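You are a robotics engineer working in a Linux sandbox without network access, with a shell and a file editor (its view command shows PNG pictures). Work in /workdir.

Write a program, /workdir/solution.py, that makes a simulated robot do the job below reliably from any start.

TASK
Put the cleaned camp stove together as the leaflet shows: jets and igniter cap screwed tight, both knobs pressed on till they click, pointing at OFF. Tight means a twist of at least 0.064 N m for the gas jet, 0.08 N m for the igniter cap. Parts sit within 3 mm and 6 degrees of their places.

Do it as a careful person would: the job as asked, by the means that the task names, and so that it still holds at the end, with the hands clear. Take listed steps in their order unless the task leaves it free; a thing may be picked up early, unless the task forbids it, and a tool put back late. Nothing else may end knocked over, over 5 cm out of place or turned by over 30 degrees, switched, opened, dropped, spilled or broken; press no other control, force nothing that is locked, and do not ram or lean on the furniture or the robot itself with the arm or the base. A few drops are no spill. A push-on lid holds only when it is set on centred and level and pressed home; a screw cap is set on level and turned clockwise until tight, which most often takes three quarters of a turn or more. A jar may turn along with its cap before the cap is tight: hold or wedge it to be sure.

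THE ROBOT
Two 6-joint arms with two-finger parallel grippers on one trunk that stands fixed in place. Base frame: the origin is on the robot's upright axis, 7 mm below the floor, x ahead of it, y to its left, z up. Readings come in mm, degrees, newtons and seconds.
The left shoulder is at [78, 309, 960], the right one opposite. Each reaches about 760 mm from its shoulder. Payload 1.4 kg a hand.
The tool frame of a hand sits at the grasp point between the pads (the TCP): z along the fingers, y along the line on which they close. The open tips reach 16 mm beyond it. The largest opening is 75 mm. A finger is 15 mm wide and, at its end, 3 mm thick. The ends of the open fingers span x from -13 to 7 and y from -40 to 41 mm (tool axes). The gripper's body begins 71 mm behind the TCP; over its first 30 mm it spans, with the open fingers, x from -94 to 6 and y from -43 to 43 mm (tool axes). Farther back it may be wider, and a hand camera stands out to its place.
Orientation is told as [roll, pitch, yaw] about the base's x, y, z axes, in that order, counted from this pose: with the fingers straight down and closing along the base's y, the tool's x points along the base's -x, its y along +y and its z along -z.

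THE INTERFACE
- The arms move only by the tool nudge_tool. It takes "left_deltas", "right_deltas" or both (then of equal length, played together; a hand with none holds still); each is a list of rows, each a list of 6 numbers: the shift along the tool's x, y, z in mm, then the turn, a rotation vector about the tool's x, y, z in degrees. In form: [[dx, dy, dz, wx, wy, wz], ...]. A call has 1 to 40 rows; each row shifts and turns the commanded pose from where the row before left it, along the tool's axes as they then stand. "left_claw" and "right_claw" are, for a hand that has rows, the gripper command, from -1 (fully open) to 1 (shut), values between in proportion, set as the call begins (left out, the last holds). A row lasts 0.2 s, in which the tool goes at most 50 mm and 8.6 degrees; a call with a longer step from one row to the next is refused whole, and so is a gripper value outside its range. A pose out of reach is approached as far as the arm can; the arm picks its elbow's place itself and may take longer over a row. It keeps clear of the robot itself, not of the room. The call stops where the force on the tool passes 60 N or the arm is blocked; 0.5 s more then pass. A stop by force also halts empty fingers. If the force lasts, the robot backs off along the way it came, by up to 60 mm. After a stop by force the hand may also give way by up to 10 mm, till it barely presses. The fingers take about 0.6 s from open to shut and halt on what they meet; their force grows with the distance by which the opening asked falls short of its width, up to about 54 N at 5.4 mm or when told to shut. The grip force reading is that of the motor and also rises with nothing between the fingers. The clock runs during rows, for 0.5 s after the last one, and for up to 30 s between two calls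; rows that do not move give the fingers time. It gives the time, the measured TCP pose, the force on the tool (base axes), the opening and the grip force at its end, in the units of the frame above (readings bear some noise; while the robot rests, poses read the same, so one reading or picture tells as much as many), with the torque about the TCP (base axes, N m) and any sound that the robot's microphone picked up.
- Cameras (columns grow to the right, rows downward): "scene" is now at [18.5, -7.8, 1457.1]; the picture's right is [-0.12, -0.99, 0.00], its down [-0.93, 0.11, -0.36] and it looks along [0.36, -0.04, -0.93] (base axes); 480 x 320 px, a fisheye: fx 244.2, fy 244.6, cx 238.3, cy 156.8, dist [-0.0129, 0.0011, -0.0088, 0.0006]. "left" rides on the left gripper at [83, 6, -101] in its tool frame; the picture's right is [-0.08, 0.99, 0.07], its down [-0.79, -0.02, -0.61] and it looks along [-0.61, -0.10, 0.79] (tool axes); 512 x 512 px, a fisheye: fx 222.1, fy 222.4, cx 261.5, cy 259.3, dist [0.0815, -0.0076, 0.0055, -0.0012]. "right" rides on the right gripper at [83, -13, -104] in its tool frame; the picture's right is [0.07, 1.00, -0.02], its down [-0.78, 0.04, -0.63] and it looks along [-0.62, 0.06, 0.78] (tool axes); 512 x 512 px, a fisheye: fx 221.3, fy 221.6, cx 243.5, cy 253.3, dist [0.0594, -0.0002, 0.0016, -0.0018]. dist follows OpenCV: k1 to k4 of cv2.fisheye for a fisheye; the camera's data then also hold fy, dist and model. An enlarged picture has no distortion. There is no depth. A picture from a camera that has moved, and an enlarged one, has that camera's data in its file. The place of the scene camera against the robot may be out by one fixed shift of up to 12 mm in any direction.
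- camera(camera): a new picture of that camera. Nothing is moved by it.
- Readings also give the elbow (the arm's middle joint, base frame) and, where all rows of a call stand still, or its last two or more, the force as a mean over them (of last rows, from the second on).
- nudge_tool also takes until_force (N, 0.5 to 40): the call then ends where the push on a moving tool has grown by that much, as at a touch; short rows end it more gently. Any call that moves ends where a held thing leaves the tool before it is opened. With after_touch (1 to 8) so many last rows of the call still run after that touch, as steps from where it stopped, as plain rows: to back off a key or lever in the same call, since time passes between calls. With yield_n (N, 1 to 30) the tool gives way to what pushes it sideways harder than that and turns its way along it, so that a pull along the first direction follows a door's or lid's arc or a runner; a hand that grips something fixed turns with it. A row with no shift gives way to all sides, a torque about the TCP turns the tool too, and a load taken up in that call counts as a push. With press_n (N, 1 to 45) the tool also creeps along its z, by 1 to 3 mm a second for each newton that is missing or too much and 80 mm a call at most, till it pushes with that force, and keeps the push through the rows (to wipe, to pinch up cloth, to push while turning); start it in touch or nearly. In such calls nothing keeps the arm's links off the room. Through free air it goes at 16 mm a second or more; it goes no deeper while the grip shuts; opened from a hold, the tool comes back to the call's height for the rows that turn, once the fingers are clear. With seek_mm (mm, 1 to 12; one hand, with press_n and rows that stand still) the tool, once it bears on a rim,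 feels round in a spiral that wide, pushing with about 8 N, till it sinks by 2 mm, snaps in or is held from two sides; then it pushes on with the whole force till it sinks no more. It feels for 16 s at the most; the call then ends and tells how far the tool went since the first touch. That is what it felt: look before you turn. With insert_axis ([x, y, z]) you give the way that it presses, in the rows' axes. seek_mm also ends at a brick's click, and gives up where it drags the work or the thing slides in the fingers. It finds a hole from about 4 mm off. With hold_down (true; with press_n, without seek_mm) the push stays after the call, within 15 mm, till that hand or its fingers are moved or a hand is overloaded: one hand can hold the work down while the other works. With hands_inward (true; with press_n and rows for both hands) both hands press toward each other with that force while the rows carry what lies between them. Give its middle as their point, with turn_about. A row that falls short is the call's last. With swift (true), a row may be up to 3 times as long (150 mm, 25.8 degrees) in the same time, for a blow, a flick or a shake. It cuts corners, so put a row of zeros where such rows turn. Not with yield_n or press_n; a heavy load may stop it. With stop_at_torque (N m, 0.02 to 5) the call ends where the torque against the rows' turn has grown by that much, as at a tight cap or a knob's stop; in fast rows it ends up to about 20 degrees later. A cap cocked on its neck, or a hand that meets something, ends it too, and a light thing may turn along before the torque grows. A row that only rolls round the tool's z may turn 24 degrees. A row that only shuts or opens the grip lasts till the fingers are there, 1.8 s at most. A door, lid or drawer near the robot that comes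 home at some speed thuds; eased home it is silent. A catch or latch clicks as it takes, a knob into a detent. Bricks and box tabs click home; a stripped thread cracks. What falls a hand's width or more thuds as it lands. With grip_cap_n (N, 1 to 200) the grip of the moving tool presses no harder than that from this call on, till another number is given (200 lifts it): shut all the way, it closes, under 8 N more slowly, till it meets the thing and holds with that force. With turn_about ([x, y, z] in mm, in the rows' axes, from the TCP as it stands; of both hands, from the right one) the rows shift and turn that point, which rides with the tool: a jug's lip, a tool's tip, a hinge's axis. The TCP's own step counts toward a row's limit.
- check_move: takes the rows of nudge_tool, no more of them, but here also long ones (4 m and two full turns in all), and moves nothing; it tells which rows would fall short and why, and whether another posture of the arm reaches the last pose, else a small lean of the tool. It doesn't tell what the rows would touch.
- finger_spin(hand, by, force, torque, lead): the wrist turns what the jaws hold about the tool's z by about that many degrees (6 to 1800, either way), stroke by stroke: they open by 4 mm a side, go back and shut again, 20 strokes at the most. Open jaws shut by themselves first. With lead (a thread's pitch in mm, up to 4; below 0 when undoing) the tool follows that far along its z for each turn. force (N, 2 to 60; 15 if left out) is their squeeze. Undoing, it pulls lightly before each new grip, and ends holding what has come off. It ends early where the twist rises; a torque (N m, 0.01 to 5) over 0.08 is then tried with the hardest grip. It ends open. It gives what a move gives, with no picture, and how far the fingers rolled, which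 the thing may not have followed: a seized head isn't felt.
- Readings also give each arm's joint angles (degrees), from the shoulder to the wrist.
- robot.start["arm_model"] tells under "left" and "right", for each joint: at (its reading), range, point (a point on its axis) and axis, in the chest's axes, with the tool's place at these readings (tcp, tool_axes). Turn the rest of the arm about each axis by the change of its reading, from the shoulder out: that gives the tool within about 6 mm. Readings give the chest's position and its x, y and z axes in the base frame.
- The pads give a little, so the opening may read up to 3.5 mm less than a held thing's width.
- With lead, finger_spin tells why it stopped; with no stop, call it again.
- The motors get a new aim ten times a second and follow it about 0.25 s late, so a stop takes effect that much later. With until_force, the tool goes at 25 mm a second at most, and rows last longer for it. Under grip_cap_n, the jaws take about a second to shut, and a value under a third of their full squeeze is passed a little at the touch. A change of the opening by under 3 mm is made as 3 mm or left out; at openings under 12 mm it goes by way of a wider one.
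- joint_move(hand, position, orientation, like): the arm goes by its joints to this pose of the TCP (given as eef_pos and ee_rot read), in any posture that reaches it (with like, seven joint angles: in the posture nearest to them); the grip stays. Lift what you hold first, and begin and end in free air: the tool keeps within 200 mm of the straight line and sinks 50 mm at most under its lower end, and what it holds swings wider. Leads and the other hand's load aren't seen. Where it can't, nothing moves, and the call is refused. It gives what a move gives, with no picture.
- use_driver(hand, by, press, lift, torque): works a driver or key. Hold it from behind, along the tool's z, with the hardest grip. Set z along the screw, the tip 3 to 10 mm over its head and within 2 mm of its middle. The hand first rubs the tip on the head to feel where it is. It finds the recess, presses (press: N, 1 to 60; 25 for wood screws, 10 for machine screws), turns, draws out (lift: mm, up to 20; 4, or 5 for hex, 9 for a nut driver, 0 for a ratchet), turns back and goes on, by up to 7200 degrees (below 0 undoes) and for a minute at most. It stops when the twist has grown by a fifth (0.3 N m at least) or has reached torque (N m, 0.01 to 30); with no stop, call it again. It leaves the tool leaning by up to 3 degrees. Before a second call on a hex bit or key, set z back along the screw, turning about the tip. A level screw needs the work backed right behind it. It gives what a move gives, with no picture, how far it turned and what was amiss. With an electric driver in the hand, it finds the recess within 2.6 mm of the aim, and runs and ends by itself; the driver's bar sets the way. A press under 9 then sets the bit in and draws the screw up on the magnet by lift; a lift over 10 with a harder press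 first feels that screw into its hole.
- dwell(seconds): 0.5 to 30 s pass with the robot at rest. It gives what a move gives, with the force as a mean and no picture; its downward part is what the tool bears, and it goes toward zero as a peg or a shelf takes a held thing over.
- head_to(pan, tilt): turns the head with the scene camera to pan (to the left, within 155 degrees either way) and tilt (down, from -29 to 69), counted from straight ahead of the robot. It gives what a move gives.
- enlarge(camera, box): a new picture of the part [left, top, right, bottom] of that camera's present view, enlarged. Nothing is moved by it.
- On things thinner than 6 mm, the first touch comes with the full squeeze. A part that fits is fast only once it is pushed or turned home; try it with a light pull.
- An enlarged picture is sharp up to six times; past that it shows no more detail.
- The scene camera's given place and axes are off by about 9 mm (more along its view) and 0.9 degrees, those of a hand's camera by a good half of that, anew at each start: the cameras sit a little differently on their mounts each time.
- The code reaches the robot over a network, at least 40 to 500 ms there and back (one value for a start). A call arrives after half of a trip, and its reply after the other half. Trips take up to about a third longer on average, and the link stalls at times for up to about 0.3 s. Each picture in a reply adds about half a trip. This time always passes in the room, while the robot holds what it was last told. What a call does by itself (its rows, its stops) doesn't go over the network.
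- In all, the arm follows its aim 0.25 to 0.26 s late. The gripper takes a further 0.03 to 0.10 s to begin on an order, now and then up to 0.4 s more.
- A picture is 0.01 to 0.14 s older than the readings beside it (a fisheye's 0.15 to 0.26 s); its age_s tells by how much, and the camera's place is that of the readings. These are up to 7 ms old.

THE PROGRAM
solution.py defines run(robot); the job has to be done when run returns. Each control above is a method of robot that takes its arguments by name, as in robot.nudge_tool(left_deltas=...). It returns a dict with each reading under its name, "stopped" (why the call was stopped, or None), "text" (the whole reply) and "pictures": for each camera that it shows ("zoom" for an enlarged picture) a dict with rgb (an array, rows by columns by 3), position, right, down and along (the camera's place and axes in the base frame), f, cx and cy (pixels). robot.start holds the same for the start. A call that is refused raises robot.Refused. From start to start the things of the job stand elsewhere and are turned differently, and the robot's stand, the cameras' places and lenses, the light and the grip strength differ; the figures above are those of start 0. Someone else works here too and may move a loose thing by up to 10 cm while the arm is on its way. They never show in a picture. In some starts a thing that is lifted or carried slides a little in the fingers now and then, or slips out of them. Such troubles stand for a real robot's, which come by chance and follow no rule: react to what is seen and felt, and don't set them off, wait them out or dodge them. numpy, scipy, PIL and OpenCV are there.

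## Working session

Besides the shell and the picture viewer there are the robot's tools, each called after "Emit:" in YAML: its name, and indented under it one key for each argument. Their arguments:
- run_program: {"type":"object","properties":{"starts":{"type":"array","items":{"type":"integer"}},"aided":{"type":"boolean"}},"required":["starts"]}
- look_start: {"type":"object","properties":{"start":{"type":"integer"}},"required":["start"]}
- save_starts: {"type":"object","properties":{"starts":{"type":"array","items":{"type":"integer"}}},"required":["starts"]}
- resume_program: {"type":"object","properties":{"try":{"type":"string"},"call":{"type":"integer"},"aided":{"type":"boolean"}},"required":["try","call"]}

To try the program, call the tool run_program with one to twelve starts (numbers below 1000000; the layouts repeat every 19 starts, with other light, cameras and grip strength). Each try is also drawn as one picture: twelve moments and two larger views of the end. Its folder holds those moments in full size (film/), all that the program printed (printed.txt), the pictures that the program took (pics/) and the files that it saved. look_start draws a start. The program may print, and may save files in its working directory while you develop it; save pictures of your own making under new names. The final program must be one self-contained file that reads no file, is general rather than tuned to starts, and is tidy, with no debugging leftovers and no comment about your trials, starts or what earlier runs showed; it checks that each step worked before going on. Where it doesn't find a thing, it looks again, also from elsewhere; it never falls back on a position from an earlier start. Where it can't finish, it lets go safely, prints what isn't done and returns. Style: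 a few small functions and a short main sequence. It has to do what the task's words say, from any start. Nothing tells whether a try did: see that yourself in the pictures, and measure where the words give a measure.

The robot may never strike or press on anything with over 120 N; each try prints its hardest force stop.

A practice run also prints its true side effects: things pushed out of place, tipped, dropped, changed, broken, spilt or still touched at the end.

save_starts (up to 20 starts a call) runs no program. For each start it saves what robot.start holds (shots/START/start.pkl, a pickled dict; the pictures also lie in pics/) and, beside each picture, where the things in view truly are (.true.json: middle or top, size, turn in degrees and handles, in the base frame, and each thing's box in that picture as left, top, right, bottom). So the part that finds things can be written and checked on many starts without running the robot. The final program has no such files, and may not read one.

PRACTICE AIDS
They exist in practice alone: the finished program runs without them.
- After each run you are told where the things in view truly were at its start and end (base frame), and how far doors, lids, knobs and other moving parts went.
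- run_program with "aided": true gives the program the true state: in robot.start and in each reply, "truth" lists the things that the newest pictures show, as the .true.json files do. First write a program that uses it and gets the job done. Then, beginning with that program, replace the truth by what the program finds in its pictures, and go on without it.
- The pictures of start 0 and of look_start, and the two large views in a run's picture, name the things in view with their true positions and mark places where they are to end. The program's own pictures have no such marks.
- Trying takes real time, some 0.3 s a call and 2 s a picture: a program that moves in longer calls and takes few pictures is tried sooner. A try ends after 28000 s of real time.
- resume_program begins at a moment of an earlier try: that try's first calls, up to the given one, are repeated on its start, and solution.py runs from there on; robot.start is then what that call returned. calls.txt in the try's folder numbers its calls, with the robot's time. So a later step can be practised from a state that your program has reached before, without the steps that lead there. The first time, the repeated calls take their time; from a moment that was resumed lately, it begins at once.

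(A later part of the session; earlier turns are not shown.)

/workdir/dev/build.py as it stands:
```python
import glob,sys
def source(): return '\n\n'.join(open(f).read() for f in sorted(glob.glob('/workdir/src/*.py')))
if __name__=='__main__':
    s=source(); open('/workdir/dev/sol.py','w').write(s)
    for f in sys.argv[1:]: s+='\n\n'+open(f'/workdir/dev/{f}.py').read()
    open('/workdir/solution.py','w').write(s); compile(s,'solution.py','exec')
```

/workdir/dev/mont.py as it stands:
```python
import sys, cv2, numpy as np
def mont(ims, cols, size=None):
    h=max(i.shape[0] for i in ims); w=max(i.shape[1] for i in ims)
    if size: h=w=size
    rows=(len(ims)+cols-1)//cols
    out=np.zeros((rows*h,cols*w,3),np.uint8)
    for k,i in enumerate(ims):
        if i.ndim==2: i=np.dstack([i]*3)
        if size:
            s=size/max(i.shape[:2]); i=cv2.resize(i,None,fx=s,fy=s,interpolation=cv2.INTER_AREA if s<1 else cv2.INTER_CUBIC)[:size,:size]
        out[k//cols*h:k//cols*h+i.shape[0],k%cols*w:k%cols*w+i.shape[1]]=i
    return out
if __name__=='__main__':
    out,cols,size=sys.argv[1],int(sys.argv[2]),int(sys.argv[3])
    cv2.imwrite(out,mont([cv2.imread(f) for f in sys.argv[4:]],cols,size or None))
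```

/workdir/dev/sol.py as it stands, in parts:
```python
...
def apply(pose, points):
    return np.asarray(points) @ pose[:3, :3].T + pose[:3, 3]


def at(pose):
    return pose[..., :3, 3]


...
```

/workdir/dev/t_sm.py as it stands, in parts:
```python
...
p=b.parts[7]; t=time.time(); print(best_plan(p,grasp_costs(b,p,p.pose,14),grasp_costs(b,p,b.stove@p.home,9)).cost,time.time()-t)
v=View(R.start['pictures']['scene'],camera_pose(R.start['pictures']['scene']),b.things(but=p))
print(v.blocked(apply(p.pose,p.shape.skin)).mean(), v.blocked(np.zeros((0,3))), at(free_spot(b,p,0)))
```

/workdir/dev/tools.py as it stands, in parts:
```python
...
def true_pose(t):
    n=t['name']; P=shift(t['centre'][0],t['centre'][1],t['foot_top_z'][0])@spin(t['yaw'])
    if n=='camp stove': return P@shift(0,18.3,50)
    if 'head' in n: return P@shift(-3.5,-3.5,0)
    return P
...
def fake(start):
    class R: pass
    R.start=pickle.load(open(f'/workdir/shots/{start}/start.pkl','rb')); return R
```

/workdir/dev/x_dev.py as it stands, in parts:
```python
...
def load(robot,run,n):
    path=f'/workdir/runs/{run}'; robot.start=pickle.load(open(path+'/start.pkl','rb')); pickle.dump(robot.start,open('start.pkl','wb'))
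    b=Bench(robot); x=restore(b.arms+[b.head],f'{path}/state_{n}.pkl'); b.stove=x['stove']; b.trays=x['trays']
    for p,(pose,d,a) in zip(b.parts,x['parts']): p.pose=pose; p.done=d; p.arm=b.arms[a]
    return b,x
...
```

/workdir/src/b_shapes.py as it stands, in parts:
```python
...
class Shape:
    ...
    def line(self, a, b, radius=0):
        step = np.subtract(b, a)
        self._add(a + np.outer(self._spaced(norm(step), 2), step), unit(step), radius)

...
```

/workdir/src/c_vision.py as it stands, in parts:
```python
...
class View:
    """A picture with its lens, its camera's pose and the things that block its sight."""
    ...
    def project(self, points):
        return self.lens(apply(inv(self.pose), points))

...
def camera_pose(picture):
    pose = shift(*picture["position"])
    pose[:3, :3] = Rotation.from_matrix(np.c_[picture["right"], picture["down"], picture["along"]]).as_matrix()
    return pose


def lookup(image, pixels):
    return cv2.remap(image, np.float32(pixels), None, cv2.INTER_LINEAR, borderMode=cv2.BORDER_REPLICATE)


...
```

View /workdir/runs/024_start3/film.png

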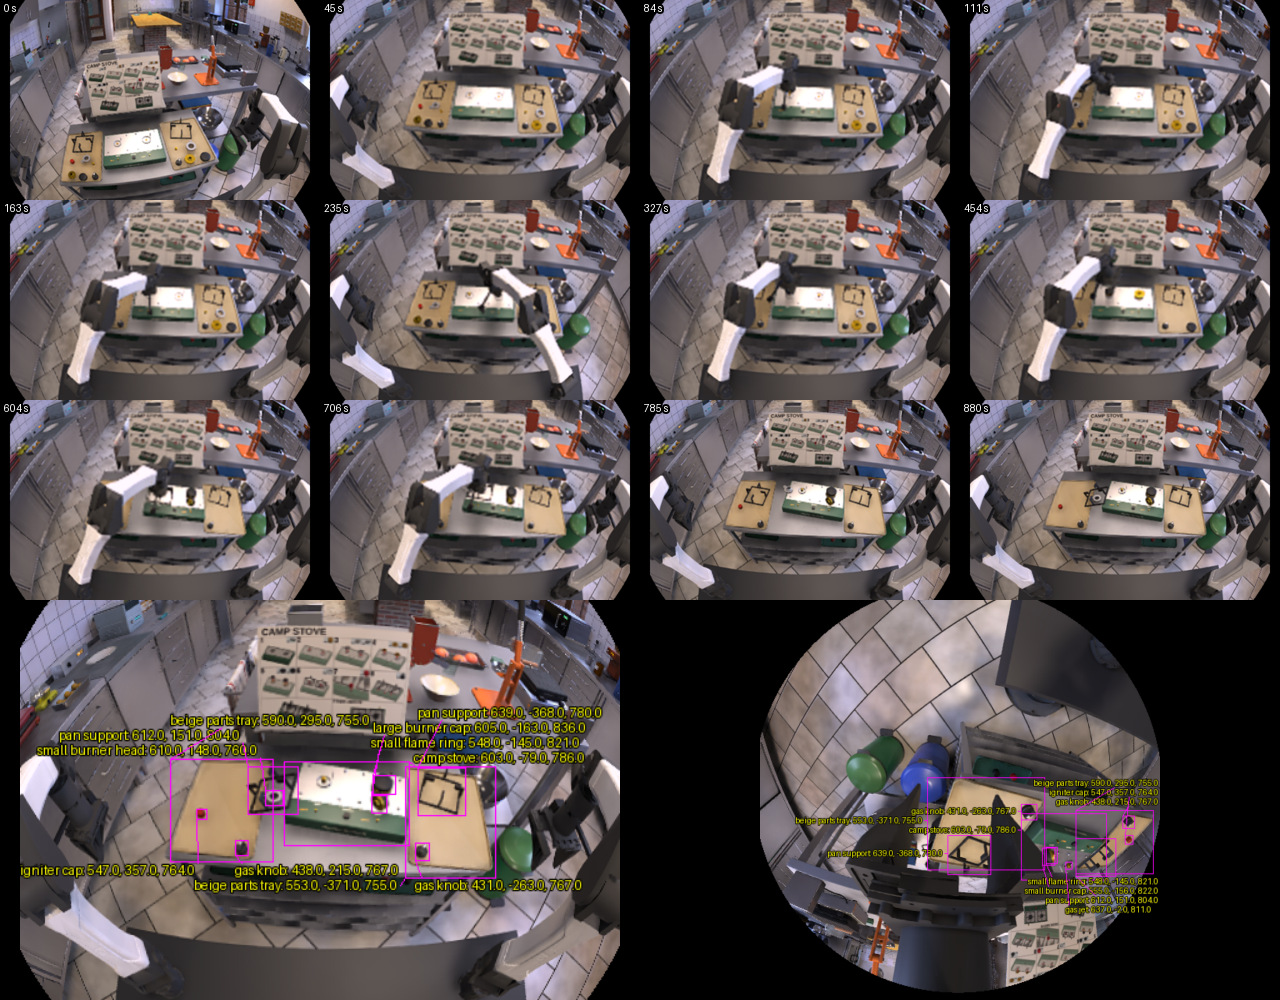

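```bash
cd /workdir && grep 'fit#' runs/024_start3/log.txt | awk -F'[][]' '{split($2,a," "); if (a[1]>=303 && a[1]<=352) print}' | cut -c1-120; sed -n '303,313p' runs/024_start3/calls.txt | cut -c1-400; dev/L 024_start3 | grep -E 'twist|tight|LEFT|TROUBLE|snap|on top|STOP|hover' | head -32| cut -c1-150
```

```text
[303 t514]   fit#131 trace_part 0.69 [ 0.04  0.03 -0.04  0.37 -0.25  0.01]
[306 t517]   fit#132 trace_part 0.66 [-0.15 -0.32 -0.19 -0.03 -0.1  -0.17]
[309 t520]   fit#133 trace_stove 0.51 [-4.87 -2.44  2.17  0.02  0.92 -0.16]
[309 t520]   fit#134 trace_stove 0.62 [-1.87 -7.59 -0.83 -0.4  -0.08 -0.49]
[309 t520]   fit#135 trace_part 0.67 [-0.07 -0.03 -0.35 -0.2   0.07 -0.14]
[312 t530]   fit#136 trace_stove 0.53 [-5.94 -0.84  1.75 -0.32  0.78 -0.17]
[312 t530]   fit#137 trace_stove 0.54 [-6.02 -0.84  1.81 -0.34  0.85 -0.16]
[312 t530]   fit#138 trace_part 0.68 [-0.18 -0.21  0.08 -0.31 -0.02  0.01]
[315 t541]   fit#139 trace_stove 0.64 [ 4.87 -2.47 -1.35 -0.33 -0.18 -0.13]
[315 t541]   fit#140 trace_part 0.68 [-0.31  0.63  0.    0.9   0.05  0.27]
[318 t549]   fit#141 trace_stove 0.18 [ 4.89  0.36 -1.21 -0.3  -0.36  1.93]
[318 t549]   fit#142 trace_stove 0.35 [ 23.72 -17.12  -5.92   0.33  -1.89  -3.05]
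[329 t572]   fit#143 find_stove 0.33 [30.88 -3.03 -7.63 -0.17 -0.2  -0.77]
[329 t572]   fit#144 find_stove 0.69 [19.82 -2.75 -1.28  0.07  0.18 -0.35]
[330 t572]   fit#145 find_tray 0.77 [ 4.5  -0.73 -0.01 -0.02  0.06 -0.05]
[331 t572]   fit#146 find_tray 0.69 [-0.21 -2.27 -0.    0.04 -0.05 -0.01]
[340 t584]   fit#147 trace_part 0.72 [-0.71  2.32 -1.43  0.54 -0.34  0.13]
[343 t589]   fit#148 trace_part 0.71 [-0.11  2.48  0.47  0.34 -0.32  0.2 ]
[346 t592]   fit#149 trace_part 0.67 [-0.16 -0.99 -0.08 -0.04  0.05  0.18]
[349 t596]   fit#150 trace_stove 0.65 [ 2.67  1.69  1.75  0.   -0.34  0.18]
[349 t596]   fit#151 trace_part 0.68 [-0.21 -0.08 -0.34 -0.28  0.21 -0.18]
[352 t600]   fit#152 trace_stove 0.65 [ 1.08  1.68 -1.74  0.07 -0.29  0.13]
[352 t600]   fit#153 trace_part 0.70 [-0.47  0.22 -0.03 -0.19 -0.22 -0.07]
303 513.8 s enlarge
304 515.6 s nudge_tool
305 516.9 s nudge_tool
306 517.0 s enlarge
307 520.4 s nudge_tool
308 520.6 s camera
309 520.8 s enlarge
310 530.4 s nudge_tool
311 530.6 s camera
312 530.8 s enlarge
313 540.6 s nudge_tool
[52 t84] hover gap [ 2.8 -1.4 17.6 -0.1 -0.2 -0.2] true [ 3.  -1.4 17.8 -1. ] sc [0.64 0.72]
[81 t163] twist [0.28 0.35 0.31 0.25 0.37] F [ 2.1 -3.1  1.1] M [0.12 0.09 0.37] lag [-0.4  -1.29  1.26 -1.64 -1.22 -1.67] open 12.9 ff 30.7
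[83 t163] tight 1110 gap [-0.1  1.  -0.2  0.1 -0.1 -0.1] true [-0.1  0.4  0.8 -0. ] sc [0.65 0.66]
[87 t168] LEFT small gas jet gap [-0.   0.4  0.   0.1 -0.1 -0. ] true [-0.1  0.4  0.8 -0. ] sc [0.62 0.66]
[99 t186] hover gap [ 2.   1.6 20.1  0.4  0.1 -0.2] true [   3.1    1.2   20.8 -139. ] sc [0.63 0.73]
[128 t267] twist [0.23 0.17 0.3  0.25 0.3 ] F [5.7 0.1 0.7] M [-0.05  0.15  0.3 ] lag [ 0.38 -1.24  1.06 -1.16  0.88  1.56] open 13.0 ff 31.4
[130 t267] tight 1200 gap [-0.6  0.1 -0.1 -0.1 -0.1  0.3] true [   0.2    0.     0.8 -139. ] sc [0.6  0.69]
[134 t274] LEFT large gas jet gap [-1.1  0.4 -0.3 -0.2  0.3  0.4] true [   0.2    0.     0.8 -139. ] sc [0.62 0.71]
[135 t279] STOPOVER inf 5.357617752127184 4.209202467423346 [497.   248.24 752.7    0.     0.   -60.  ]
[166 t326] hover gap [ 4.4  2.6 23.7 -0.2  0.3 -0. ] true [ 3.3 -1.7 22.  -0. ] sc [0.53 0.61]
[173 t337] LEFT small burner head gap [ 0.2  2.3 -0.7 -0.2  0.1  0.2] true [ 0.2  1.1  0.  -0. ] sc [0.56 0.57]
[185 t357] hover gap [ 1.4  0.4 23.4  0.1  0.1  1. ] true [ 0.8 -3.4 25.   2. ] sc [0.64 0.63]
[192 t365] LEFT large burner head gap [-0.2  1.3 -0.8 -0.2 -0.   0. ] true [-0.4 -1.4  0.   1. ] sc [0.65 0.61]
[206 t385] hover gap [ 1.9 -2.5 10.6 -1.3  0.1 -0.5] true [  1.2  -4.5  11.3 160. ] sc [0.66 0.74]
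[213 t393] LEFT small flame ring gap [ 0.   0.7 -1.4 -0.2  0.1  0.3] true [ -0.   -0.6  -0.7 161. ] sc [0.68 0.66]
[227 t413] hover gap [ 3.9 -5.2 14.  -0.9 -0.1 -0.1] true [   4.6   -7.8   15.3 -171. ] sc [0.67 0.66]
[234 t421] LEFT large flame ring gap [ 0.7  0.4 -1.1 -0.4 -0.1  0.2] true [   1.2    0.1   -0.7 -171. ] sc [0.64 0.64]
[248 t443] hover gap [-0.   2.4 16.8  0.1 -0.2 -0.4] true [  0.8   2.5  13.3 151. ] sc [0.5  0.36]
[255 t454] LEFT small burner cap gap [ 1.   1.  -0.4  0.4 -0.2  0. ] true [  1.9   0.5  -0.7 152. ] sc [0.69 0.67]
[258 t462] TROUBLE the large burner cap is not where it was expected
[286 t489] hover gap [ 1.6 -4.1 12.5 -0.7 -0.2 -0.1] true [   2.4   -4.9   11.3 -169. ] sc [0.54 0.54]
[293 t497] LEFT large burner cap gap [-0.1  0.8 -0.4  0.2  0.3 -0.1] true [   0.1    1.    -0.7 -170. ] sc [0.68 0.61]
[309 t520] hover gap [-78.9   1.4  49.8   0.2   9.4   6.8] true [-73.3   1.6  39.   97. ] sc [0.62 0.67]
[315 t541] hover gap [-79.1  -3.7  46.3  -0.8  13.8  10.2] true [-72.   -3.3  31.  100. ] sc [0.64 0.68]
[318 t549] TROUBLE the stove is not where it was expected
[349 t596] hover gap [  2.  -17.8   5.4  -3.8   0.4  -1.2] true [  2. -15.   1.  88.] sc [0.65 0.68]
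[355 t604] hover gap [ -2.6 -14.8   6.5  -4.6   1.2  -0.5] true [ -2.5 -11.5   0.   89. ] sc [0.65 0.67]
[361 t612] hover gap [ -2.2 -14.9   7.3  -5.6   1.1  -0.3] true [ -1.3 -12.4   0.   89. ] sc [0.65 0.68]
[367 t621] hover gap [ -2.5 -14.4   8.7  -6.4   1.6  -0.2] true [ -1.6 -12.9   0.   90. ] sc [0.66 0.67]
[373 t630] hover gap [ -2.2 -14.4   9.5  -7.1   1.7  -0.2] true [ -1.6 -12.9   0.   90. ] sc [0.68 0.66]
[379 t643] hover gap [ -0.8 -14.7  -0.4  -0.   -0.1  -0.1] true [ -0.4 -15.4   0.   90. ] sc [0.55 0.67]
[381 t650] TROUBLE stopped in row 12 (left hand): the arm was blocked; the commanded pose is now the measured one
```

```bash
cd /workdir && grep 'fit#' runs/024_start3/log.txt | awk -F'[][]' '{split($2,a," "); if (a[1]==248 || a[1]==258|| a[1]==286 || a[1]==166) print}' | cut -c1-120;  grep 'fit#' runs/024_start26/log.txt | awk -F'[][]' '{split($2,a," "); if (a[1]==323 || a[1]==262) print}' | cut -c1-120; dev/M 024_start3 3 420 132 134_0 135
```

```text
[166 t326]   fit#57 trace_stove 0.53 [-1.01  0.16 -3.07  0.04  0.02  0.04]
[166 t326]   fit#58 trace_stove 0.53 [-1.01  0.16 -3.06  0.04  0.02  0.04]
[166 t326]   fit#59 trace_part 0.61 [-0.47  0.52 -1.3  -0.09  0.14  0.28]
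[248 t443]   fit#102 trace_stove 0.58 [-1.06  0.17 -0.45  0.02 -0.06  0.09]
[248 t443]   fit#103 trace_stove 0.58 [-1.06  0.17 -0.45  0.02 -0.06  0.09]
[248 t443]   fit#104 trace_part 0.50 [-0.44  0.17 -0.29 -0.09  0.03  0.02]
[248 t443]   fit#105 trace_part 0.36 [ 2.41 -0.97 -3.2   0.79 -7.    0.14]
[258 t462]   fit#111 trace_part 0.11 [-4.67  2.64 -6.69 -0.01  0.07  0.  ]
[258 t462]   fit#112 trace_part 0.24 [-17.9  -18.91  11.38  -2.14  -5.32  -0.03]
[286 t489]   fit#120 trace_stove 0.68 [-0.88  2.25 -0.6  -0.09 -0.06  0.09]
[286 t489]   fit#121 trace_part 0.54 [-0.12 -0.07 -0.22  0.16 -0.11 -0.04]
[286 t489]   fit#122 trace_part 0.54 [-0.09 -0.04 -0.24  0.2  -0.12 -0.04]
[262 t462]   fit#114 trace_stove 0.65 [ 2.97 -2.59  1.36  0.01 -0.05 -0.29]
[262 t462]   fit#115 trace_part 0.54 [ 3.33 -2.06  1.24  0.54 -0.99 -0.02]
[262 t462]   fit#116 trace_part 0.51 [-1.36 -5.47  0.08  7.85 -9.    0.1 ]
[323 t549]   fit#145 trace_part 0.12 [-1.97  3.95  7.39  0.1   0.02  0.  ]
[323 t549]   fit#146 trace_part 0.26 [ -2.47   6.51   7.29 -24.39  -1.85   0.13]
```

View /tmp/m.png

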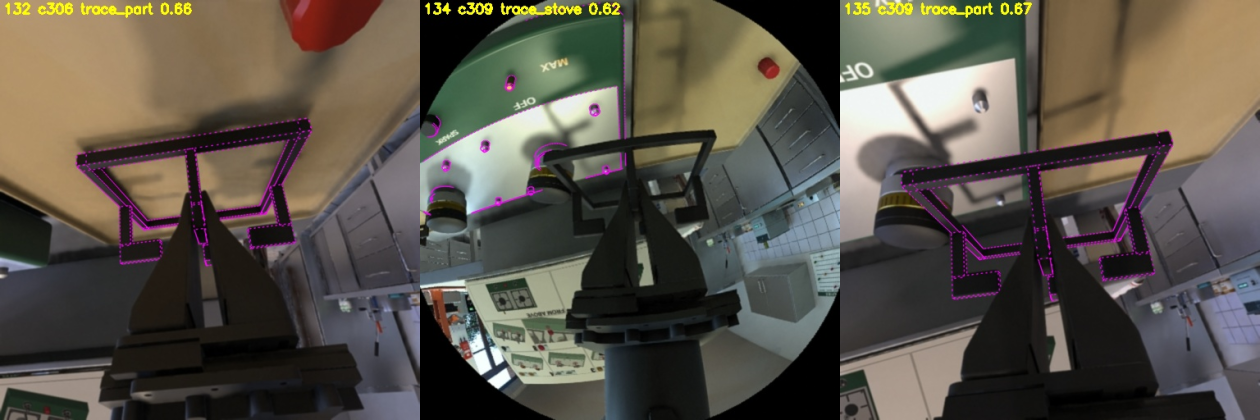

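```bash
cd /workdir/dev && cat > t_ortho.py <<'EOF'
from tools import *
ims=[]
for s in (0,2,4,10,15,9):
    R=fake(s); p=R.start['pictures']['scene']; v=View(p,camera_pose(p))
    T=[t for f in glob.glob(f'../shots/{s}/pics/*scene.true.json') for t in (lambda j:j if isinstance(j,list) else j['things'])(json.load(open(f)))]
    S=true_pose([t for t in T if t['name']=='camp stove'][0]); z=at(S)[2]-50
    X,Y=np.meshgrid(np.arange(950,150,-2.),np.arange(650,-650,-2.),indexing='ij')
    im=np.uint8(np.clip(lookup(v.rgb,v.project(np.stack([X,Y,z+0*X],-1))),0,255))[...,::-1].copy()
    for x in (200,300,400,500): cv2.line(im,(0,(950-x)//2),(30,(950-x)//2),(0,255,255),1); cv2.line(im,(315,(950-x)//2),(335,(950-x)//2),(0,255,255),1); cv2.putText(im,str(x),(30,(950-x)//2+4),0,.4,(0,255,255),1)
    c=apply(S,[(-165,-135,0),(165,-135,0),(165,72,0),(-165,72,0)]); cv2.polylines(im,[np.int32(np.c_[(650-c[:,1])/2,(950-c[:,0])/2])],True,(255,0,255),1)
    cv2.putText(im,str(s),(5,20),0,.7,(0,255,255),2); ims.append(im)
cv2.imwrite('/tmp/m.png',np.vstack([np.hstack(ims[i:i+2]) for i in (0,2,4)]))
EOF
python3 t_ortho.py
```

```text
(no output)
```

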